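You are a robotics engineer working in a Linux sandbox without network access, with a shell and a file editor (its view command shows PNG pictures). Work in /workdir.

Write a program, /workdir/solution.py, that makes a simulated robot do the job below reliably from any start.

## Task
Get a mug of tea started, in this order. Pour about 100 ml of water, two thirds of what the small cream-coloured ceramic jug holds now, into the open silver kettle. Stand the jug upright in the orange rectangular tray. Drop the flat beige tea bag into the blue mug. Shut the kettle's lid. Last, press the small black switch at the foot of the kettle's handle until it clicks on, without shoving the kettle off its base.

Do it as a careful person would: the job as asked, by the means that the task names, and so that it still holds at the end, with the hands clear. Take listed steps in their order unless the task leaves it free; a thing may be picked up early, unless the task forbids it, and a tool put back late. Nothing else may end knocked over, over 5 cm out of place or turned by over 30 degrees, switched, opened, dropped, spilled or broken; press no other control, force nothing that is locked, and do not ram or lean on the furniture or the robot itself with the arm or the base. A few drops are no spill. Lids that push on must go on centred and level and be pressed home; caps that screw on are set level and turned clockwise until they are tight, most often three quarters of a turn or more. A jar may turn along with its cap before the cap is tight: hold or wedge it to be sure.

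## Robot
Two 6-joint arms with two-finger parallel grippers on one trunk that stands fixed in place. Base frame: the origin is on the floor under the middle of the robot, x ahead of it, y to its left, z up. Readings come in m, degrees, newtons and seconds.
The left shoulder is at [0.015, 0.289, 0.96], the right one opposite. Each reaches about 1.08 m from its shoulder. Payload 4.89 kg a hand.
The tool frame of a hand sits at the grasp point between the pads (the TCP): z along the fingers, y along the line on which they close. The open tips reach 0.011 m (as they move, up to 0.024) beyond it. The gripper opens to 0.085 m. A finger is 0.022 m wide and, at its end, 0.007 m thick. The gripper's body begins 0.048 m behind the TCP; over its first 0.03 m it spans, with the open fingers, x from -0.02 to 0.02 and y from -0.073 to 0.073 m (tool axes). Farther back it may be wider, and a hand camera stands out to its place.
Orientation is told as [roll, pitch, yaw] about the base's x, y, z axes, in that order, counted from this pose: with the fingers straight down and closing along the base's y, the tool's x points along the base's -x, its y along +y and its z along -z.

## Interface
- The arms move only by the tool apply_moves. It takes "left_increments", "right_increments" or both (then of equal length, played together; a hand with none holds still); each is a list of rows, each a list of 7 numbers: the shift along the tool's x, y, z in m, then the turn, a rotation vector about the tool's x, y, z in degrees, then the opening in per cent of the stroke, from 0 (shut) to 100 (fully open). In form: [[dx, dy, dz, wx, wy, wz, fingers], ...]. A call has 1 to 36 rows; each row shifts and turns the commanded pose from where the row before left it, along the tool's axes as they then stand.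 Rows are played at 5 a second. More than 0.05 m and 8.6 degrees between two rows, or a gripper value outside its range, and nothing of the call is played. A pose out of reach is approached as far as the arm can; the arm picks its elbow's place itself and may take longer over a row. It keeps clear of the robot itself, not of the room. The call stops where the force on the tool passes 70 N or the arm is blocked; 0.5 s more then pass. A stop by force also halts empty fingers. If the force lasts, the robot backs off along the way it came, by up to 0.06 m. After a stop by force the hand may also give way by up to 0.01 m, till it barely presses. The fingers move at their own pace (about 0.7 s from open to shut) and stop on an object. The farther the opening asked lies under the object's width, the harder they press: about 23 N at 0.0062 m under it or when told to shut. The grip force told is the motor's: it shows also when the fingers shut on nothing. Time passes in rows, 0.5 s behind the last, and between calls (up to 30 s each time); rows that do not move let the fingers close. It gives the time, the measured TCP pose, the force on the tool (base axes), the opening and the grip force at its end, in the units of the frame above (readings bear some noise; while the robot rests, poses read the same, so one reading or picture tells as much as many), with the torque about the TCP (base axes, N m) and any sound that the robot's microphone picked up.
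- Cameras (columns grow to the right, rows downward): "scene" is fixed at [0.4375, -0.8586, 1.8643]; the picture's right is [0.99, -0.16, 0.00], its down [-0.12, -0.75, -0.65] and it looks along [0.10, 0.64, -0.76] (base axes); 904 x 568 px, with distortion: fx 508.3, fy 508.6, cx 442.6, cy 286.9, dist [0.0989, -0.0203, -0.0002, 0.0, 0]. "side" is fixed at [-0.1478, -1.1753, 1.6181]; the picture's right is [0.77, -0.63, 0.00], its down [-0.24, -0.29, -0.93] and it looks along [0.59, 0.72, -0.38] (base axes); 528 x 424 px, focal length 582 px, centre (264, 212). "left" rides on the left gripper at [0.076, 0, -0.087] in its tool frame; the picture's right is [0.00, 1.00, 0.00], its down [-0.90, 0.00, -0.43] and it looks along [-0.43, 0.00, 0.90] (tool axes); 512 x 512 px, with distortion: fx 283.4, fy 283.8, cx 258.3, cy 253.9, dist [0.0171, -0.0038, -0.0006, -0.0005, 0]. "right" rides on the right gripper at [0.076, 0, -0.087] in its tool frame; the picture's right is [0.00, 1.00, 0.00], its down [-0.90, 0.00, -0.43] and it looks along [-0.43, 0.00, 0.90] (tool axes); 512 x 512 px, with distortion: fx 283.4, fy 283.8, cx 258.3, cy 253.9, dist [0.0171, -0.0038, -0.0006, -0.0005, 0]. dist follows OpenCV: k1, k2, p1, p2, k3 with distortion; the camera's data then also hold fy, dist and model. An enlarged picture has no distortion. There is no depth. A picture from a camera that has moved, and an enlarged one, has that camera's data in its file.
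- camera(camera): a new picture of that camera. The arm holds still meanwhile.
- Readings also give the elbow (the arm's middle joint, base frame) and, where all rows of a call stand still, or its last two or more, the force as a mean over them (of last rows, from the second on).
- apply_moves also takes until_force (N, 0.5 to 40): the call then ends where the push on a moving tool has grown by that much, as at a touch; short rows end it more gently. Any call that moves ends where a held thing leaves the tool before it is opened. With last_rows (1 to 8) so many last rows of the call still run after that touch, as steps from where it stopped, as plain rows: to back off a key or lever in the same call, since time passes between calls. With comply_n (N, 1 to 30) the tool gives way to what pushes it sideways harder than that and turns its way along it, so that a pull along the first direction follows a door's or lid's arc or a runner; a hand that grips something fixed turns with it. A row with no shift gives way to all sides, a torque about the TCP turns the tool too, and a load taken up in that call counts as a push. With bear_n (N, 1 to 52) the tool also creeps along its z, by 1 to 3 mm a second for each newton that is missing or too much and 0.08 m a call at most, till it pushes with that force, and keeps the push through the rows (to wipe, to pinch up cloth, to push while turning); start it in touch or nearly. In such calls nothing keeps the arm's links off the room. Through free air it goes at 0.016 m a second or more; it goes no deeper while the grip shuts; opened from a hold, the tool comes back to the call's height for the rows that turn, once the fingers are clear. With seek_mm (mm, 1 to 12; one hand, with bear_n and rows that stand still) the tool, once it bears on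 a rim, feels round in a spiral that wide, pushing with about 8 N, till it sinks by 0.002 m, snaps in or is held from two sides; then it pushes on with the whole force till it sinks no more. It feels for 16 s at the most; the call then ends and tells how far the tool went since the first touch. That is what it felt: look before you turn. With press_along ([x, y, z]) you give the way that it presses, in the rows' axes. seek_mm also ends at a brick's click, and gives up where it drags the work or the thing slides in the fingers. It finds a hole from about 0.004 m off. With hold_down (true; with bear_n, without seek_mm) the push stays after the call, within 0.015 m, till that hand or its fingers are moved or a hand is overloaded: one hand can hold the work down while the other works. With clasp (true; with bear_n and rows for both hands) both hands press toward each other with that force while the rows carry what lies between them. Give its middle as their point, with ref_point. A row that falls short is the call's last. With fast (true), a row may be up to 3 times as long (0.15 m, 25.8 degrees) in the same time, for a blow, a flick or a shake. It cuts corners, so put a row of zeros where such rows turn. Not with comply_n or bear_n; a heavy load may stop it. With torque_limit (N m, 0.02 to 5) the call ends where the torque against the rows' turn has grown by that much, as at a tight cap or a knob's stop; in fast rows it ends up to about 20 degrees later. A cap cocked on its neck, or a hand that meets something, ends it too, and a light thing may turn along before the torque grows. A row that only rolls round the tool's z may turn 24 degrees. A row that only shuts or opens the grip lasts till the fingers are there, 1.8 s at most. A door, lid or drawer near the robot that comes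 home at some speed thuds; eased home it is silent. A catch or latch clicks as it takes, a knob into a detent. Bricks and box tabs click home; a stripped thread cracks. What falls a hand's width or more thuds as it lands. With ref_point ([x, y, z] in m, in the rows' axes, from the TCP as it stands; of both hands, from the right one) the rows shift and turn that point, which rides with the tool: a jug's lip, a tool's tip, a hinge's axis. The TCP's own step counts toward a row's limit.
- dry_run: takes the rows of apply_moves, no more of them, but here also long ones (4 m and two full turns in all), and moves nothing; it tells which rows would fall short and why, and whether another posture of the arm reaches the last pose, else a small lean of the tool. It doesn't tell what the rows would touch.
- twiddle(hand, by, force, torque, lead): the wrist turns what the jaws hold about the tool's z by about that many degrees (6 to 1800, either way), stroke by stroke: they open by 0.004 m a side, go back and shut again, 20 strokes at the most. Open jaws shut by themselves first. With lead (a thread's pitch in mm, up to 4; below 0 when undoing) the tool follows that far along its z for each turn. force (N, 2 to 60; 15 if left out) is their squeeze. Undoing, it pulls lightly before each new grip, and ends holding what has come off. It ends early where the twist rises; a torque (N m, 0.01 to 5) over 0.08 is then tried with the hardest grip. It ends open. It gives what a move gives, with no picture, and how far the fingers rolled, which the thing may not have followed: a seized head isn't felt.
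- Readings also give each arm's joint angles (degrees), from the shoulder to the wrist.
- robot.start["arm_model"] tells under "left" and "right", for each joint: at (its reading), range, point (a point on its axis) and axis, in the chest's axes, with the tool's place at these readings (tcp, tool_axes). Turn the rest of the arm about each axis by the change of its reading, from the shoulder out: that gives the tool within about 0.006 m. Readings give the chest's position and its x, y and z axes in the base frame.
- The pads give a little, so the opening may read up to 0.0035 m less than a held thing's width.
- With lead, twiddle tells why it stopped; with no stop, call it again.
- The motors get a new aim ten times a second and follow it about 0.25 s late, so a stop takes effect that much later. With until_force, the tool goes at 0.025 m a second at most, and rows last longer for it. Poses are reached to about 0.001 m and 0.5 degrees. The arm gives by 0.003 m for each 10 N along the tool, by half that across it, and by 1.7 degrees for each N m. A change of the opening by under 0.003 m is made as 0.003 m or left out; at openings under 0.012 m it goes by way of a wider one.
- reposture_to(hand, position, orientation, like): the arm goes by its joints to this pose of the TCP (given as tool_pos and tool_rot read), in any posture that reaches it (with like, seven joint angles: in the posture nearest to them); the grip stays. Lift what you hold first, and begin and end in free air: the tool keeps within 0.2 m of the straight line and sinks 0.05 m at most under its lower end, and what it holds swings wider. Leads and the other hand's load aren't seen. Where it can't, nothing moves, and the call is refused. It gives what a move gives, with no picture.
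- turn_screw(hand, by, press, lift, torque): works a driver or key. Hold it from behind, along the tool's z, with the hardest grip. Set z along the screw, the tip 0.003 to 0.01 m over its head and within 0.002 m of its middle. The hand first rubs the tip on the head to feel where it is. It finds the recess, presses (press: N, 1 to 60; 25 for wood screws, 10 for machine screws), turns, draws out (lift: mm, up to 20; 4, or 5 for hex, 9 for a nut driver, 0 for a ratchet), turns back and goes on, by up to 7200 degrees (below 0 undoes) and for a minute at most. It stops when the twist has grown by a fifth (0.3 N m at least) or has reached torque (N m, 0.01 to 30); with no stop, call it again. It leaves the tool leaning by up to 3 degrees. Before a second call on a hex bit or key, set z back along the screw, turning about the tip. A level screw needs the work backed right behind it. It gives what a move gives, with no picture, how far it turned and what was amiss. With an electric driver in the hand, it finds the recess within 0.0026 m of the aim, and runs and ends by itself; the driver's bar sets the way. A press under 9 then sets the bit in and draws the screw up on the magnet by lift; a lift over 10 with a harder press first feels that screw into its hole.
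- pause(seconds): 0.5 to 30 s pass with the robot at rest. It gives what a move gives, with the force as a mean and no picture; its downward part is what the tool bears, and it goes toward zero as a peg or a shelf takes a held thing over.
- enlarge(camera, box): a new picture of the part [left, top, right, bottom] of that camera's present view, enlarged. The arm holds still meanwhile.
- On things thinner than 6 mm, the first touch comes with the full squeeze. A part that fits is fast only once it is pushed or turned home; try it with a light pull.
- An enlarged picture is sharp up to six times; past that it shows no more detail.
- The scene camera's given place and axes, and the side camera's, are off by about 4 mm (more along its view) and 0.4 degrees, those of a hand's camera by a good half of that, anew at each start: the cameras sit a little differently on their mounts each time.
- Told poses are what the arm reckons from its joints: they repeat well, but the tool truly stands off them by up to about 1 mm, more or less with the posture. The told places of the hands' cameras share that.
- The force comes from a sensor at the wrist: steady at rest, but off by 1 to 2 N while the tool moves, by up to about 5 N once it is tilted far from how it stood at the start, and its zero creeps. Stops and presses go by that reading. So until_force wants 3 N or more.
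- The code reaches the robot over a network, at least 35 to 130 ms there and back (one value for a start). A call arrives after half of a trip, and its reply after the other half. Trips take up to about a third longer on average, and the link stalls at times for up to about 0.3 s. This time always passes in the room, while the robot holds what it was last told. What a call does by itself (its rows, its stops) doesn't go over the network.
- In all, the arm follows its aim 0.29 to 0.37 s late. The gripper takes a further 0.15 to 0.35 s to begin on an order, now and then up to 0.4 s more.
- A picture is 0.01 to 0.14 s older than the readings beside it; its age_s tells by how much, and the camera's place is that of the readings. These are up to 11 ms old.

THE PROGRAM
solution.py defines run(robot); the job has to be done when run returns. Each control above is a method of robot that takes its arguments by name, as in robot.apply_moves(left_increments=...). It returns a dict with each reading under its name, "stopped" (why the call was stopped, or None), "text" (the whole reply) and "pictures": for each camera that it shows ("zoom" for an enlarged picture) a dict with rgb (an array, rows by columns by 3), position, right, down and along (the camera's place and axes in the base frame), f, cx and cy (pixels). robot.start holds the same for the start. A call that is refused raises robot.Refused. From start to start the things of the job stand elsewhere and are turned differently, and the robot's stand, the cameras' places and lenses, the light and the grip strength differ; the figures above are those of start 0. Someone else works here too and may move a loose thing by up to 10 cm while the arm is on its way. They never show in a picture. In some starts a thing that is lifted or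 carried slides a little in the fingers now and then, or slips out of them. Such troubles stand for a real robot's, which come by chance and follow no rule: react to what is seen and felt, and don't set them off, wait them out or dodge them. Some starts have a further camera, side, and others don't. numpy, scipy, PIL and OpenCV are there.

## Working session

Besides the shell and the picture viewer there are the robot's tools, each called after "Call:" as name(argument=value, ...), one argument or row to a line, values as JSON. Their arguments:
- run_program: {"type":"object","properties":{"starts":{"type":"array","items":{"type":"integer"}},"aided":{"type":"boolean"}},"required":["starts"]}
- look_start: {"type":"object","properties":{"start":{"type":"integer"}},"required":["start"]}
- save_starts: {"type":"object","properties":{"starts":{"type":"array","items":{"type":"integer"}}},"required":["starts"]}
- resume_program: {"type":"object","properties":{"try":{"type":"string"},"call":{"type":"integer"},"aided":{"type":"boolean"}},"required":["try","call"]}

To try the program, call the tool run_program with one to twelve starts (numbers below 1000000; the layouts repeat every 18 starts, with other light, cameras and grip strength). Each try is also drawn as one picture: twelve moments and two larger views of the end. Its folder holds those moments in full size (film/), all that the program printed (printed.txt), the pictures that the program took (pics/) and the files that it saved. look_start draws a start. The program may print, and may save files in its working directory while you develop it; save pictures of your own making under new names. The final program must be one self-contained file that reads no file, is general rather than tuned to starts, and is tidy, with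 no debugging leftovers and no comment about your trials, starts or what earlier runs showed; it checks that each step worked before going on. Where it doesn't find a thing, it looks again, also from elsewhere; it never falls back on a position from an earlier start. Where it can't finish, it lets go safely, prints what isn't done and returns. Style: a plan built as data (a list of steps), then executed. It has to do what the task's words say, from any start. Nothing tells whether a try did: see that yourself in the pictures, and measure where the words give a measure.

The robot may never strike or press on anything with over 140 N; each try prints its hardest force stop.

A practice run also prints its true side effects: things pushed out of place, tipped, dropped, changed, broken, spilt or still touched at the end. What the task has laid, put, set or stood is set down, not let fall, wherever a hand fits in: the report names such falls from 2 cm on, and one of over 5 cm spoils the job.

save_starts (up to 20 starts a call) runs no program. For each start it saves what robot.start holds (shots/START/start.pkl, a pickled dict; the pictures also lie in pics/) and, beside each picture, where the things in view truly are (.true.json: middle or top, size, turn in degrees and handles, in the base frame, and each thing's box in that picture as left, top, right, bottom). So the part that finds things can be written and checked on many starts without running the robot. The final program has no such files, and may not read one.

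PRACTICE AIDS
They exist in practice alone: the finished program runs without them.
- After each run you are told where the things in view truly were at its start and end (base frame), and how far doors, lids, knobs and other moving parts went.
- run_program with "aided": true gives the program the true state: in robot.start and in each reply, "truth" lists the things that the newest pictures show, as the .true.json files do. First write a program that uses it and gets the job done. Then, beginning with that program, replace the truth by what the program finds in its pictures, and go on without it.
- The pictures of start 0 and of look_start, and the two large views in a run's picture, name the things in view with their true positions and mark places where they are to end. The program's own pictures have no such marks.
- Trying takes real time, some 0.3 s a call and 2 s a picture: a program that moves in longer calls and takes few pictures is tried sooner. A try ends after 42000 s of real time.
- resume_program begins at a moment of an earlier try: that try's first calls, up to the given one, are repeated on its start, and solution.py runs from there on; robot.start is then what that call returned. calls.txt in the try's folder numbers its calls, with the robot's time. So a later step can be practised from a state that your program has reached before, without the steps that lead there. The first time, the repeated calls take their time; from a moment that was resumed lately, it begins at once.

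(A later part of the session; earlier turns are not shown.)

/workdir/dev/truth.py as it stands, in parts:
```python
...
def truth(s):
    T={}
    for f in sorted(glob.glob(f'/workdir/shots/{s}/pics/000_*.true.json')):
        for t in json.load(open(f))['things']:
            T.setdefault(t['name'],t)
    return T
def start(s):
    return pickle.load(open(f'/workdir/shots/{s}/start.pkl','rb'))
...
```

```bash
cd /workdir; ls . dev runs view | head -150; cat dev/base.py; cat dev/x4.py
```

```text
.:
dev
pics
runs
shots
solution.py
start0
view

dev:
base.py
model.py
mont.py
t1.py
t10.py
t2.py
t3.py
t4.py
t4b.py
t4c.py
t5.py
t6.py
t7.py
t8.py
t9.py
truth.py
x1.py
x2.py
x3.py
x4.py

runs:
002_start12
003_start12
004_start12
005_start12

view:
a.png
b.png
scenes0.png
scenes1.png
scenes2.png
import numpy as np, cv2, pickle
from scipy.spatial.transform import Rotation as Rot
DOWN = np.diag([-1.0, 1.0, -1.0])
def unit(v):
    v=np.asarray(v,float); return v/np.linalg.norm(v)
def rot(axis,deg): return Rot.from_rotvec(unit(axis)*np.radians(deg)).as_matrix()
def rpy(r,p,y): return Rot.from_euler('xyz',[r,p,y],degrees=True).as_matrix()@DOWN
def pose_of(s,h): return np.array(s[h+'_tool_pos'],float), rpy(*s[h+'_tool_rot'])
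def rows_to(p0,R0,p1,R1,grip,step=0.04,turn=8.0):
    rv=Rot.from_matrix(R0.T@R1).as_rotvec()
    n=int(max(1,np.ceil(np.linalg.norm(p1-p0)/step),np.ceil(np.degrees(np.linalg.norm(rv))/turn)))
    rows=[]
    for i in range(n):
        R=R0@Rot.from_rotvec(rv*i/n).as_matrix()
        rows.append([*map(float,R.T@(p1-p0)/n),*map(float,np.degrees(rv)/n),float(grip)])
    return rows
class Bot:
    def __init__(s,robot):
        s.r=robot; s.s=robot.start; s.grip={'left':100,'right':100}; s.n=0; s.log=[]
    def pose(s,h): return pose_of(s.s,h)
    def go(s,h,p,R=None,grip=None,step=0.04,turn=8.0,**kw):
        p0,R0=s.pose(h)
        if grip is not None: s.grip[h]=grip
        if R is None: R=R0
        rows=rows_to(p0,R0,np.array(p,float),R,s.grip[h],step,turn)
        for i in range(0,len(rows),36):
            s.s=s.r.apply_moves(**{h+'_increments':rows[i:i+36]},**kw)
            if s.s['stopped']: print('STOP',s.s['stopped']); break
        p1,R1=s.pose(h)
        print(h,'at',p1,'err',np.round(p1-p,4),round(np.degrees(Rot.from_matrix(R1.T@R).magnitude()),2),s.s[h+'_joint angles'],s.s[h+'_wrist_force'],s.s[h+'_opening'],'t',s.s['t'])
        return s.s
    def pic(s,cam,name,box=None):
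        r=s.r.camera(camera=cam) if box is None else s.r.enlarge(camera=cam,box=list(box))
        p=r['pictures'][cam if box is None else 'zoom']
        pickle.dump({'pic':p,'state':{k:v for k,v in s.s.items() if k not in('pictures',)}},open(name+'.pkl','wb'))
        return p
def project(c,P):
    P=np.asarray(P,float)-c['position']
    z=P@c['along']; x=P@c['right']/z; y=P@c['down']/z
    d=c.get('dist')
    if d is not None:
        r2=x*x+y*y; k=1+d[0]*r2+d[1]*r2*r2
        x,y=x*k+2*d[2]*x*y+d[3]*(r2+2*x*x), y*k+d[2]*(r2+2*y*y)+2*d[3]*x*y
    return np.stack([c['f']*x+c['cx'],c.get('fy',c['f'])*y+c['cy']],-1)
def ray(c,uv):
    uv=np.asarray(uv,float)
    K=np.array([[c['f'],0,c['cx']],[0,c.get('fy',c['f']),c['cy']],[0,0,1]])
    d=c.get('dist'); d=np.zeros(5) if d is None else np.array(d,float)
    n=cv2.undistortPoints(uv.reshape(-1,1,2),K,d).reshape(uv.shape)
    v=n[...,:1]*np.array(c['right'])+n[...,1:]*np.array(c['down'])+np.array(c['along'])
    return v/np.linalg.norm(v,axis=-1,keepdims=True)
def on_z(c,uv,z):
    v=ray(c,uv); return np.array(c['position'])+v*((z-c['position'][2])/v[...,2:])
def triang(obs):
    A=np.zeros((3,3)); b=np.zeros(3)
    for o,v in obs:
        M=np.eye(3)-np.outer(v,v); A+=M; b+=M@o
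    P=np.linalg.solve(A,b)
    return P,[np.linalg.norm(np.cross(P-o,v)) for o,v in obs]
def cam_pose(eye,target,up=(0,0,1),flip=False):
    """tool pose that puts the hand camera at eye looking at target; camera below/behind unless flip"""
    a=unit(np.array(target,float)-eye); r=unit(np.cross(a,up))
    if not flip: r=-r
    d=np.cross(a,r)
    C=np.array([[0,1,0],[-0.903,0,-0.4295],[-0.4295,0,0.903]]).T
    R=np.array([r,d,a]).T@C.T
    return np.array(eye)-R@np.array([0.076,0,-0.087]),R
Z=np.array([0,0,1.])
def az(a): return np.array([np.cos(np.radians(a)),np.sin(np.radians(a)),0])
def aim(azim,tilt,roll=0): return rot(Z,azim)@rot([0,1,0],tilt-90)@DOWN@rot(Z,roll)
def path_rows(p0,R0,poses,grip,step,turn):
    rows=[]
    for p,R in poses:
        rows+=rows_to(p0,R0,p,R,grip,step,turn); p0,R0=p,R
    return rows
def follow(b,h,poses,step=0.03,turn=6,grip=None,tail=0,**kw):
    if grip is not None: b.grip[h]=grip
    rows=path_rows(*b.pose(h),poses,b.grip[h],step,turn)+[[0]*6+[b.grip[h]]]*tail
    for i in range(0,len(rows),36):
        b.s=b.r.apply_moves(**{h+'_increments':rows[i:i+36]},**kw)
        if b.s['stopped']: print('STOP',b.s['stopped']); break
    extra={k:v for k,v in b.s.items() if k not in('text','pictures','truth','stopped') and not k.startswith(('left','right','chest'))}
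    print(h,'at',b.s[h+'_tool_pos'],'err',np.round(b.pose(h)[0]-poses[-1][0],4),'F',b.s[h+'_wrist_force'],b.s.get(h+'_mean force'),'open',b.s[h+'_opening'],b.s[h+'_gripper_force'],extra)
def things(b,cam='scene'):
    r=b.r.camera(camera=cam); return {t['name']:t for t in r['truth']}
def pour_pose(K,pd,beta,tau,th,back,h):
    Rj=rot(az(pd+90),th)@rot(Z,pd+beta)
    lip=np.r_[K[:2],1.118+h]-back*az(pd)+0.003*az(102)
    o=lip-Rj@(0.033*az(-beta)+0.101*Z); Rg=aim(0,tau)
    return o+Rj@(np.array([0,0,0.073])-0.005*Rg[:,2]),Rj@Rg
def run(robot):
    b=Bot(robot)
    T={t['name']:t for t in robot.start['truth']}
    j=T['milk jug']; hd=j['yaw']+90; J=np.array(j['centre'])-0.0125*az(hd); J[2]=0.92
    K=np.array(T['kettle']['centre'])-0.0295*az(-78)
    b.go('right',[0.42,-0.45,1.3])
    R=aim(-40,45); G=J+0.073*Z-0.005*R[:,2]
    follow(b,'left',[(G-0.1*R[:,2]+0.05*Z,R),(G-0.1*R[:,2],R)],step=0.04,turn=8); b.pic('left','pre')
    follow(b,'left',[(G,R)],step=0.02,tail=3); b.pic('left','around')
    follow(b,'left',[(G,R)],grip=0,tail=6); b.pic('left','gripped')
    sd=robot.start['pictures']['side']; u,v=project(sd,G); b.pic('side','grip_side',[int(u-70),int(v-60),int(u+70),int(v+52)])
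    print(things(b)['milk jug'])
    follow(b,'left',[(G+0.02*Z,R)],step=0.01,tail=10); print(things(b)['milk jug'])
    wait=pour_pose(K,235,85,45,0,0.0,0.06); wait=(wait[0]+[-0.17,0,0],wait[1])
    follow(b,'left',[(G+0.12*Z,R),wait],step=0.025,tail=10); print(things(b)['milk jug'])
    for i in range(3): print(robot.pause(seconds=3)['left_mean force'])
    p,Rr=cam_pose(np.r_[K[:2],1.27]+0.3*az(235),np.r_[K[:2],1.16]); b.go('right',p,Rr)
    P=lambda th:pour_pose(K,235,85,45,th,np.interp(th,[25,40,52,65],[0.07,0.04,0.024,0.022]),np.interp(th,[25,40,52,65,88],[0.095,0.078,0.062,0.052,0.048]))
    follow(b,'left',[P(25),P(32),P(40)],step=0.02,turn=4); b.pic('right','p40',[176,156,336,316])
    for th in(48,54,60,65,70,75):
        follow(b,'left',[P(th)],turn=1.5); b.pic('right',f'p{th}',[176,156,336,316]); r=robot.pause(seconds=3); print(th,r['left_mean force'],r['text'][-150:].replace('\n',';') if th==60 else '')
    print(things(b))
    follow(b,'left',[P(65),P(52),P(40),P(25),wait],step=0.02,turn=4,tail=10); print(things(b)['milk jug'])
    for i in range(3): print(robot.pause(seconds=3)['left_mean force'])
```

```bash
cd /workdir; cat dev/model.py; cat dev/t10.py; cat dev/t9.py; cat dev/truth.py; cat dev/mont.py
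```

```text
"""offline kinematics and clearance model"""
import sys; sys.path.insert(0,'/workdir/dev')
from base import *; from truth import start
np.set_printoptions(precision=3,suppress=True,linewidth=150)
AM=start(0)['arm_model']; IDX=[0,1,3,4,5,6]
class Arm:
    def __init__(s,h):
        m=AM[h]; s.at=np.array(m['at'])[IDX]; s.rng=np.array(m['range'])[IDX]
        s.pt=np.array(m['point'])[IDX]+[0,0,0.96]; s.ax=np.array([unit(a) for a in np.array(m['axis'])[IDX]])
        s.tcp=np.array(m['tcp'])+[0,0,0.96]; s.R=Rot.from_matrix(np.array(m['tool_axes']).T).as_matrix(); s.side=1 if h=='left' else -1
    def fk(s,q):
        R=np.eye(3); t=np.zeros(3); P=[];A=[]
        Rs=Rot.from_rotvec(s.ax*np.radians(q-s.at)[:,None]).as_matrix()
        for i in range(6):
            P.append(R@s.pt[i]+t); A.append(R@s.ax[i])
            t=t+R@(s.pt[i]-Rs[i]@s.pt[i]); R=R@Rs[i]
        return R@s.tcp+t,R@s.R,np.array(P),np.array(A)
    def ik(s,p,R,q,it=60):
        q=np.array(q,float)
        for _ in range(it):
            p1,R1,P,A=s.fk(q)
            e=np.r_[p-p1,0.3*Rot.from_matrix(R@R1.T).as_rotvec()]
            if np.linalg.norm(e)<2e-4: break
            J=np.vstack([np.cross(A,p1-P).T,0.3*A.T])
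            dq=np.degrees(J.T@np.linalg.solve(J@J.T+1e-4*np.eye(6),e))
            q=np.clip(q+dq*min(1,20/np.abs(dq).max()),s.rng[:,0],s.rng[:,1])
        return q,np.linalg.norm(e)
    def balls(s,q):
        p,R,P,A=s.fk(q); n=unit(P[4]-P[3]-A[4]*((P[4]-P[3])@A[4]))
        w2=p-0.242*R[:,2]; d=unit(P[4]-w2)
        def seg(a,b,r,k=6): return np.c_[np.linspace(a,b,k),np.full(k,r)]
        return np.vstack([seg(w2,P[4]+0.025*d,0.043),seg(P[4],P[3]-0.03*n,0.045,8),seg(P[3],P[2],0.045,14),seg(P[2]-0.02*n,P[2]+0.16*n,0.065),seg(P[2]+0.13*n,P[1],0.058,12)])
def box_pts(lo,hi,d=0.008):
    g=[np.linspace(a,b,max(2,int((b-a)/d)+1)) for a,b in zip(lo,hi)]
    G=np.stack(np.meshgrid(*g,indexing='ij'),-1); m=np.ones(G.shape[:3],bool); m[1:-1,1:-1,1:-1]=False
    return G[m]
def hand_balls(w,pads=True):
    ang=np.arcsin(0.037/0.05715)-np.arcsin((w/2-0.0055)/0.05715)
    r2=lambda v:np.array([v[0]*np.cos(ang)-v[1]*np.sin(ang),v[0]*np.sin(ang)+v[1]*np.cos(ang)])
    Pk=np.array([0.0127,0.0614])+r2([0.037,0.0436]); Q=np.array([0.0306,0.0549])+r2([0.0315,-0.0041]); C=Q+r2([0.0061,0.0471])
    tip=Pk[1]+0.0443; B=[]
    def link(a,b,hw,r):
        for yz in np.linspace(a,b,max(2,int(np.linalg.norm(np.subtract(a,b))/0.005))):
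            for x in np.linspace(-hw+r,hw-r,3):
                for sg in(1,-1): B.append([x,sg*yz[0],yz[1]-0.138,r])
    link([0.0127,0.0614],Pk,0.0195,0.006); link([0.0306,0.0549],Q,0.0135,0.006); link(Q,C,0.0135,0.007); link(C,Pk,0.0135,0.006)
    if pads:
        link([w/2+0.0035,tip-0.0035],[w/2+0.0035,tip-0.034],0.011,0.0035); link([w/2+0.0105,tip-0.013],[w/2+0.0105,tip-0.04],0.008,0.0035)
    for P in (box_pts([-0.017,-0.02,-0.1],[0.017,0.02,-0.045]),box_pts([-0.02,-0.04,-0.1],[0.02,0.04,-0.06]),box_pts([-0.058,-0.02,-0.116],[-0.028,0.02,-0.077]),
              box_pts([-0.015,-0.016,-0.013],[0.015,0.016,0.013])@rot([0,1,0],-25.4).T+[0.080,0,-0.095]):
        B+=list(np.c_[P,np.zeros(len(P))])
    for z in np.arange(-0.125,-0.27,-0.012): B.append([0,0,z,0.039])
    for a in np.linspace(0,6.28,24): B.append([0.0375*np.cos(a),0.0375*np.sin(a),-0.1,0])
    for t in np.linspace(0,1,5): B.append([0.037+0.03*t,0,-0.118+0.016*t,0.007])
    return np.array(B)
JUG=np.array([(0.027,0),(0.0357,0.0235),(0.0342,0.036),(0.0304,0.059),(0.027,0.076),(0.033,0.101)])
def jug_balls(hdirs=()):
    z=np.linspace(0,0.101,14); r=np.interp(z,JUG[:,1],JUG[:,0]); a=np.linspace(0,6.28,24)
    B=[[ri*np.cos(t),ri*np.sin(t),zi,0] for zi,ri in zip(z,r) for t in a]
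    for h in hdirs:
        for ri,zi in HANDLE: B.append([ri*np.cos(np.radians(h)),ri*np.sin(np.radians(h)),zi,0.004])
    return np.array(B)
HANDLE=np.vstack([np.linspace(a,b,5) for a,b in zip([(0.03,0.083),(0.048,0.083),(0.0565,0.075),(0.0565,0.05),(0.05,0.04)],[(0.048,0.083),(0.0565,0.075),(0.0565,0.05),(0.05,0.04),(0.035,0.033)])])
def place(B,p,R): return np.c_[B[:,:3]@R.T+p,B[:,3]]
def d_box(P,c,size,yaw):
    q=np.abs((P-c)@rot([0,0,1],yaw))-np.array(size)/2
def d_cone(P,c,r0,r1,z0,z1):
    rr=np.linalg.norm(P[:,:2]-c,axis=1); r=np.interp(P[:,2],[z0,z1],[r0,r1])
    q=np.c_[rr-r,np.maximum(z0-P[:,2],P[:,2]-z1)]
def d_line(P,pts,r):
    D=[]
    for a,b in zip(pts[:-1],pts[1:]):
        t=np.clip((P-a)@(b-a)/((b-a)@(b-a)),0,1); D.append(np.linalg.norm(P-a-t[:,None]*(b-a),axis=1))
    return np.min(D,0)-r
K0=np.array([0.825,0.178,0]); Z=np.array([0,0,1.])
def az(a): return np.array([np.cos(np.radians(a)),np.sin(np.radians(a)),0])
H=az(-78); W=az(12)
def env(B,K,lid=82,skip=()):
    P=B[:,:3]-(np.r_[K[:2],0]-K0); D={}
    D['table']=d_box(P,[0.75,-0.5,0.46],[0.6,2.1,0.92],0)
    D['cupboard']=d_box(P,[0.88,-0.06,1.85],[0.35,1.22,0.8],0)
    D['cupb_handle']=d_line(P,np.array([[0.672,-0.28,1.528],[0.672,0.5,1.528]]),0.008)
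    D['hood']=d_box(P,[0.80,-0.97,1.8],[0.5,0.6,0.45],0)
    D['wall']=1.05-P[:,0]
    D['kettle']=np.minimum(d_cone(P,K0[:2],0.08,0.054,0.96,1.12),d_cone(P,K0[:2],0.0915,0.0915,0.92,0.943))
    D['spout']=d_line(P,np.array([K0-0.06*H+1.118*Z,K0-0.055*H+1.09*Z]),0.01)
    D['handle']=d_line(P,np.array([K0+r*H+z*Z for r,z in[(0.055,1.108),(0.095,1.104),(0.114,1.088),(0.125,1.057),(0.122,1.02),(0.112,0.998),(0.079,0.969)]]),0.012)
    t=np.radians(lid); d=-H*np.cos(t)+Z*np.sin(t); n=H*np.sin(t)+Z*np.cos(t); Q=P-(K0+0.056*H+1.125*Z)
    L=np.c_[Q@d-0.056,Q@W,Q@n]; D['lid']=np.minimum(np.maximum(d_cone(L,[0,0],0.054,0.05,-0.01,0.008),L[:,0]-0.042),np.minimum(d_cone(L,[0,0],0.04,0.03,0.008,0.016),d_cone(L,[0.013,0],0.012,0.012,0.008,0.028)))
    D['cup1']=d_cone(P,[0.765,-0.072],0.027,0.036,0.92,1.015); D['cup2']=d_cone(P,[0.865,-0.128],0.027,0.036,0.92,1.015); D['cup3']=d_cone(P,[0.885,-0.427],0.027,0.036,0.92,1.015)
    D['bottle']=np.minimum(d_cone(P,[0.975,-0.053],0.039,0.039,0.92,1.13),d_cone(P,[0.975,-0.053],0.039,0.017,1.13,1.211))
    D['teabox']=d_box(P,[0.885,-0.202,0.957],[0.062,0.06,0.075],-72); D['filter']=d_box(P,[0.998,-0.165,1.007],[0.105,0.04,0.175],-88)
    D['jar']=d_cone(P,[0.955,-0.272],0.036,0.036,0.92,1.111); D['dish']=d_cone(P,[0.655,0.188],0.052,0.052,0.92,0.958)
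    D['tissue1']=d_box(P,[0.782,0.45,1.0],[0.25,0.12,0.166],-87); D['tissue2']=d_box(P,[0.942,0.425,1.013],[0.25,0.12,0.186],-104)
    D['cord']=d_line(P,np.array([[0.902,0.133,0.927],[0.96,0.15,0.927],[1.02,0.154,0.96],[1.025,0.16,1.08]]),0.004)
    return {k:(v-B[:,3]).min() for k,v in D.items() if k not in skip}
def worst(D,n=3): return [(k,round(float(v),3)) for k,v in sorted(D.items(),key=lambda kv:kv[1])[:n]]
def aim(azim,tilt,roll=0):
    """tool pointing towards azim, tilt degrees below the horizon, camera underneath at roll 0"""
    return rot(Z,azim)@rot([0,1,0],tilt-90)@DOWN@rot(Z,roll)
RA,LA=Arm('right'),Arm('left')
def aik(arm,p,R):
    """closed form: joints (deg), reach of the wrist"""
    s=-arm.side; b=np.array([0.06,0.42*arm.side,0.96]); z=R[:,2]; w=p-0.242*z-b
    psi=np.degrees(np.arctan2(w[1],w[0])-s*np.arcsin(0.1338/np.hypot(w[0],w[1]))); f=az(psi); n=az(psi+90)
    d5=unit(np.cross(z,n)); w1=w-0.1*d5; r,h=w1@f,w1[2]; L=np.hypot(r,h); Lc=min(L,0.8168)
    el=np.degrees(np.arccos(np.clip((Lc**2-0.425**2-0.392**2)/(2*0.425*0.392),-1,1)))
    sh=90-np.degrees(np.arctan2(h,r)+np.arccos(np.clip((Lc**2+0.425**2-0.392**2)/(2*0.425*Lc),-1,1)))
    pitch=np.degrees(np.arctan2(d5[2],d5@f)); j5=np.degrees(np.arccos(s*(z@n)))
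    j6=s*np.degrees(np.arctan2(R[:,0]@np.cross(d5,z),-R[:,0]@d5))
    return np.array([s*psi,sh,el,sh+el+pitch,j5,j6]),L
from t9 import *
res=[]
for tau in(35,40,45):
  for beta in(45,55,65):
    res=[]
    for pd in range(210,300,10):
        D,L,q=ev(LA,pd,beta,tau,sched=[(35,0.05,0.085),(50,0.025,0.068),(60,0.022,0.058),(70,0.022,0.05),(86,0.022,0.045)]); res.append((min(D.values()),tau,beta,pd,L,worst(D,4),q.round()))
    res.sort(key=lambda r:-min(r[0],0.012)+max(r[4][:4].max()-0.78,0))
    for r in res[:3]: print(*r[1:])
from model import *
import sys
HB=hand_balls(0.061); JB=jug_balls([0,-55,55,180])
def pour_pose(K,pd,beta,tau,th,back,h):
    """pd: azimuth the mouth tips to; beta: approach azimuth minus pd"""
    Rj=rot(az(pd+90),th)@rot(Z,pd+beta)
    lip=np.r_[K[:2],1.118+h]-back*az(pd)+0.003*(-H)
    o=lip-Rj@(0.033*az(-beta)+0.101*Z); Rg=aim(0,tau)
    return o+Rj@(np.array([0,0,0.073])-0.005*Rg[:,2]),Rj@Rg,o,Rj
KS=[(0.825,0.078),(0.825,0.278),(0.875,0.228),(0.925,0.078),(0.925,0.178)]
def ev(A,pd,beta,tau,KS=KS,sched=[(40,0.04,0.075),(52,0.024,0.06),(65,0.022,0.05),(88,0.022,0.047)]):
    D={};Ls=[]
    for th,back,h in sched:
        p,R,o,Rj=pour_pose(K0,pd,beta,tau,th,back,h)
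        for nm,B in(('h',place(HB,p,R)),('j',place(JB,o,Rj))):
            for k,v in env(B,K0).items(): D[nm+'_'+k]=min(D.get(nm+'_'+k,9),v)
        l=[]
        for K in KS:
            q,L=aik(A,p+np.r_[K,0]-K0,R); l.append(L)
            for k,v in env(A.balls(q),K).items(): D['a_'+k]=min(D.get('a_'+k,9),v)
        Ls.append(l)
    return D,np.max(Ls,0),q
if __name__=='__main__':
  for A in(RA,LA):
    res=[]
    for tau in(35,45):
      for beta in(-110,-90,-70,70,90,110):
        for pd in range(0,360,10):
            p,R,_,_=pour_pose(KS[2],pd,beta,tau,70,0.02,0.05)
            if aik(A,p,R)[1]>0.88: continue
            D,L,q=ev(A,pd,beta,tau); res.append((min(D.values()),tau,beta,pd,L,worst(D),q.round()))
    res.sort(key=lambda r:-min(r[0],0.012)+max(r[4][:4].max()-0.78,0))
    for r in res[:10]: print(*r[1:])
    print()
import json,glob,pickle,sys
def truth(s):
    T={}
    for f in sorted(glob.glob(f'/workdir/shots/{s}/pics/000_*.true.json')):
        for t in json.load(open(f))['things']:
            T.setdefault(t['name'],t)
    return T
def start(s):
    return pickle.load(open(f'/workdir/shots/{s}/start.pkl','rb'))
if __name__=='__main__':
  for s in range(18):
    T=truth(s); S=start(s)
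    print('==',s,[k for k in S['pictures']], S['left_tool_pos'],S['right_tool_pos'],S['chest position'], S['pictures']['scene']['position'])
    for n,t in T.items():
        print('   ',n,{k:v for k,v in t.items() if k not in('name','box','tilt','moves','corners')})
import sys,pickle,numpy as np,cv2
from PIL import Image
def load(f):
    if f.endswith('.pkl'): return pickle.load(open(f,'rb'))['pic']['rgb']
    return np.array(Image.open(f).convert('RGB'))
def mont(ims,out,cols=3,size=512,gamma=1.0):
    rows=(len(ims)+cols-1)//cols
    hs=[]
    sc=[]
    for a in ims:
        k=size/max(a.shape[:2]); a=cv2.resize(a,None,fx=k,fy=k,interpolation=cv2.INTER_AREA if k<1 else cv2.INTER_CUBIC)
        if gamma!=1: a=(255*(a/255.)**gamma).astype(np.uint8)
        sc.append(a)
    H=max(a.shape[0] for a in sc)
    M=np.zeros((rows*H,cols*size,3),np.uint8)
    for i,a in enumerate(sc):
        M[(i//cols)*H:(i//cols)*H+a.shape[0],(i%cols)*size:(i%cols)*size+a.shape[1]]=a[:,:size]
    Image.fromarray(M).save(out)
if __name__=='__main__':
    out,cols,size,g=sys.argv[1:5]
    ims=[load(f) for f in sys.argv[5:]]; print([a.shape for a in ims])
    mont(ims,out,int(cols),int(size),float(g))
```

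```bash
cd /workdir; python3 - <<'E'
import sys; sys.path.insert(0,'dev')
from truth import *
import numpy as np
for s in range(18):
    T=truth(s); S=start(s)
    k=T.get('kettle'); j=T.get('milk jug'); t=T.get('parts tray'); m=T.get('mug'); b=T.get('tea bag')
    f=lambda t: None if t is None else (np.round(t['centre'],3).tolist(), t.get('yaw'))
    print(s,'K',f(k),'J',f(j),'T',f(t),'M',f(m),'B',f(b), np.round(S['pictures']['scene']['position'],2), 'side' in S['pictures'])
print(start(0)['text'])
print(truth(12))
E
ls runs/005_start12 runs/004_start12 runs/003_start12 runs/002_start12
```

```text
0 K ([0.831, 0.099, 1.031], -78.0) J ([0.526, -0.176, 0.971], -4.0) T ([0.614, -0.518, 0.94], 68.0) M ([0.583, 0.374, 0.966], -72.0) B ([0.55, -0.02, 0.924], None) [ 0.44 -0.86  1.86] True
1 K ([0.881, 0.199, 1.031], -78.0) J ([0.653, -0.06, 0.971], -90.0) T ([0.64, -0.28, 0.94], 0.0) M ([0.63, 0.401, 0.966], -90.0) B ([0.6, 0.08, 0.924], None) [ 0.44 -0.66  1.75] True
2 K ([0.831, 0.149, 1.031], -78.0) J ([0.517, -0.106, 0.971], 125.0) T ([0.551, -0.43, 0.94], -5.0) M ([0.5, 0.508, 0.966], -7.0) B ([0.55, 0.03, 0.924], None) [ 0.19 -0.79  1.72] True
3 K ([0.831, 0.149, 1.031], -78.0) J ([0.491, -0.245, 0.971], -6.0) T ([0.667, -0.512, 0.94], -110.0) M ([0.567, 0.426, 0.966], -125.0) B ([0.55, 0.03, 0.924], None) [ 0.23 -0.9   1.76] True
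4 K ([0.931, 0.049, 1.031], -78.0) J ([0.633, -0.287, 0.971], -107.0) T ([0.679, -0.467, 0.94], 6.0) M ([0.618, 0.397, 0.966], 9.0) B ([0.65, -0.07, 0.924], None) [ 0.49 -0.63  1.99] True
5 K ([0.831, 0.149, 1.031], -78.0) J ([0.559, -0.185, 0.971], 139.0) T ([0.606, -0.452, 0.94], -166.0) M ([0.551, 0.351, 0.966], -47.0) B ([0.55, 0.03, 0.924], None) [ 0.38 -0.67  1.94] True
6 K ([0.831, 0.249, 1.031], -78.0) J ([0.52, 0.045, 0.971], 13.0) T ([0.682, -0.438, 0.94], -81.0) M ([0.523, 0.263, 0.966], 133.0) B ([0.55, 0.13, 0.924], None) [0.5  0.76 1.7 ] True
7 K ([0.881, 0.149, 1.031], -78.0) J ([0.577, -0.073, 0.971], -125.0) T ([0.613, -0.34, 0.94], 149.0) M ([0.624, 0.436, 0.966], -144.0) B ([0.6, 0.03, 0.924], None) [ 0.3  -0.56  1.89] True
8 K ([0.881, 0.199, 1.031], -78.0) J ([0.629, -0.083, 0.971], 29.0) T ([0.627, -0.477, 0.94], 45.0) M ([0.552, 0.238, 0.966], 40.0) B ([0.6, 0.08, 0.924], None) [ 0.38 -0.85  1.78] True
9 K ([0.831, 0.049, 1.031], -78.0) J ([0.593, -0.163, 0.971], -17.0) T ([0.559, -0.568, 0.94], 117.0) M ([0.535, 0.27, 0.966], -150.0) B ([0.55, -0.07, 0.924], None) [ 0.36 -0.82  1.91] True
10 K ([0.831, 0.149, 1.031], -78.0) J ([0.557, -0.149, 0.971], 64.0) T ([0.576, -0.452, 0.94], 101.0) M ([0.587, 0.465, 0.966], 55.0) B ([0.55, 0.03, 0.924], None) [0.39 1.11 1.98] True
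11 K ([0.881, 0.099, 1.031], -78.0) J ([0.588, -0.175, 0.971], 17.0) T ([0.581, -0.377, 0.94], 13.0) M ([0.575, 0.435, 0.966], -89.0) B ([0.6, -0.02, 0.924], None) [ 0.45 -0.79  1.74] True
12 K ([0.831, 0.149, 1.031], -78.0) J ([0.603, -0.11, 0.971], -90.0) T ([0.59, -0.33, 0.94], 0.0) M ([0.58, 0.351, 0.966], -90.0) B ([0.55, 0.03, 0.924], None) [ 0.31 -1.02  1.9 ] True
13 K ([0.831, 0.099, 1.031], -78.0) J ([0.65, -0.015, 0.971], 155.0) T ([0.531, -0.391, 0.94], -15.0) M ([0.632, 0.417, 0.966], -13.0) B ([0.55, -0.02, 0.924], None) [ 0.44 -0.84  1.7 ] True
14 K ([0.831, 0.149, 1.031], -78.0) J ([0.492, -0.101, 0.971], 3.0) T ([0.56, -0.439, 0.94], 93.0) M ([0.546, 0.439, 0.966], 19.0) B ([0.55, 0.03, 0.924], None) [ 0.4  -0.64  1.95] True
15 K ([0.831, 0.199, 1.031], -78.0) J ([0.636, -0.087, 0.971], 165.0) T ([0.508, -0.41, 0.94], -6.0) M ([0.574, 0.531, 0.966], 25.0) B ([0.55, 0.08, 0.924], None) [ 0.34 -0.7   1.88] True
16 K ([0.831, 0.149, 1.031], -78.0) J ([0.552, -0.153, 0.971], 120.0) T ([0.561, -0.531, 0.94], 143.0) M ([0.53, 0.466, 0.966], 75.0) B ([0.55, 0.03, 0.924], None) [-0.18 -0.95  1.98] True
17 K ([0.881, 0.149, 1.031], -78.0) J ([0.632, -0.212, 0.971], -149.0) T ([0.588, -0.53, 0.94], 75.0) M ([0.653, 0.446, 0.966], 149.0) B ([0.6, 0.03, 0.924], None) [ 0.2  -0.81  2.28] True
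t: 0.0
left_tool_pos: [0.3432, 0.1815, 1.331]
left_tool_rot: [0.0, 0.0, 0.0]
left_wrist_force: [0.0, 0.0, 0.0]
left_ft_torque: [0.0, 0.0, 0.0]
left_opening: 0.0851
left_gripper_force: 0.0
left_joint angles: [18.9, -12.6, 0.0, 72.3, 59.6, 90.0, 18.9]
left_elbow: [-0.03, 0.4441, 1.3748]
right_tool_pos: [0.3644, -0.1318, 1.3307]
right_tool_rot: [0.1, 0.0, 0.2]
right_wrist_force: [0.0, 0.0, 0.0]
right_ft_torque: [0.0, 0.0, 0.0]
right_opening: 0.0851
right_gripper_force: 0.2
right_joint angles: [24.7, -6.2, 0.0, 67.2, 61.0, 89.9, 24.6]
right_elbow: [0.015, -0.4331, 1.383]
chest position: [-0.0001, -0.0001, 0.96]
chest axes: [[1.0, 0.0, 0.0], [0.0, 1.0, 0.0], [0.0, 0.0, 1.0]]
{'milk jug': {'name': 'milk jug', 'centre': [0.603, -0.11, 0.971], 'size': [0.071, 0.096, 0.101], 'yaw': -90.0, 'tilt': 0, 'foot_top_z': [0.92, 1.021], 'box': [70, 279, 130, 336]}, 'kettle': {'name': 'kettle', 'centre': [0.831, 0.149, 1.031], 'size': [0.219, 0.16, 0.19], 'yaw': -78.0, 'tilt': 0, 'foot_top_z': [0.936, 1.126], 'handles': [[0.85, 0.058, 1.04]], 'box': [188, 354, 290, 457]}, 'parts tray': {'name': 'parts tray', 'centre': [0.59, -0.33, 0.94], 'size': [0.14, 0.2, 0.04], 'yaw': 0.0, 'tilt': 0, 'foot_top_z': [0.92, 0.96], 'box': [-2, 260, 64, 330]}, 'tea bag': {'name': 'tea bag', 'centre': [0.55, 0.03, 0.924], 'corners': [[0.582, 0.047, 0.924], [0.526, 0.057, 0.924], [0.518, 0.013, 0.924], [0.574, 0.003, 0.925]], 'top_z': 0.927, 'box': [168, 260, 195, 288]}, 'mug': {'name': 'mug', 'centre': [0.58, 0.351, 0.966], 'size': [0.117, 0.078, 0.092], 'yaw': -90.0, 'tilt': 0, 'foot_top_z': [0.92, 1.012], 'handles': [[0.58, 0.3, 0.972]], 'box': [316, 272, 377, 334]}, 'kettle lid': {'name': 'kettle lid', 'centre': [0.836, 0.13, 1.177], 'handles': [[0.839, 0.11, 1.195]], 'moves': 'turns', 'axis': [0.98, 0.21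, 0.0], 'pivot': [0.837, 0.123, 1.125], 'now': 82.0, 'shut_open': [0.0, 82.0]}, 'kettle switch': {'name': 'kettle switch', 'centre': [0.89, 0.088, 0.958], 'handles': [[0.893, 0.084, 0.962]], 'moves': 'turns', 'axis': [0.81, 0.59, 0.0], 'pivot': [0.868, 0.119, 0.958], 'now': -0.0, 'shut_open': [0.0, 14.0]}}
runs/002_start12:
bag_top.pkl
bag_top_z.pkl
calls.txt
film
film.png
jug_obl.pkl
jug_obl_z.pkl
jug_top.pkl
jug_top_z.pkl
ket1.pkl
ket1_z.pkl
ket2.pkl
ket2_z.pkl
pics
printed.txt
sc_bag.pkl
sc_jug.pkl
sc_kettle.pkl
sd_bag.pkl
sd_jug.pkl
sd_kettle.pkl
solution.py

runs/003_start12:
boxes1.pkl
boxes2.pkl
boxes2_z.pkl
calls.txt
film
film.png
grip_front_z.pkl
grip_side.pkl
grip_side_z.pkl
jug_side_z.pkl
pics
printed.txt
scene_grip.pkl
side_grip.pkl
solution.py

runs/004_start12:
bagA.pkl
bagB.pkl
cal0.pkl
cal0_l.pkl
cal0_r.pkl
calls.txt
film
film.png
k1.pkl
k1b.pkl
k1z.pkl
k2.pkl
k2z.pkl
k3.pkl
k3z.pkl
k4.pkl
k4z.pkl
pics
printed.txt
solution.py

runs/005_start12:
around.pkl
calls.txt
film
film.png
grip_side.pkl
gripped.pkl
p40.pkl
p48.pkl
p54.pkl
p60.pkl
p65.pkl
p70.pkl
p75.pkl
pics
pre.pkl
printed.txt
solution.py
```

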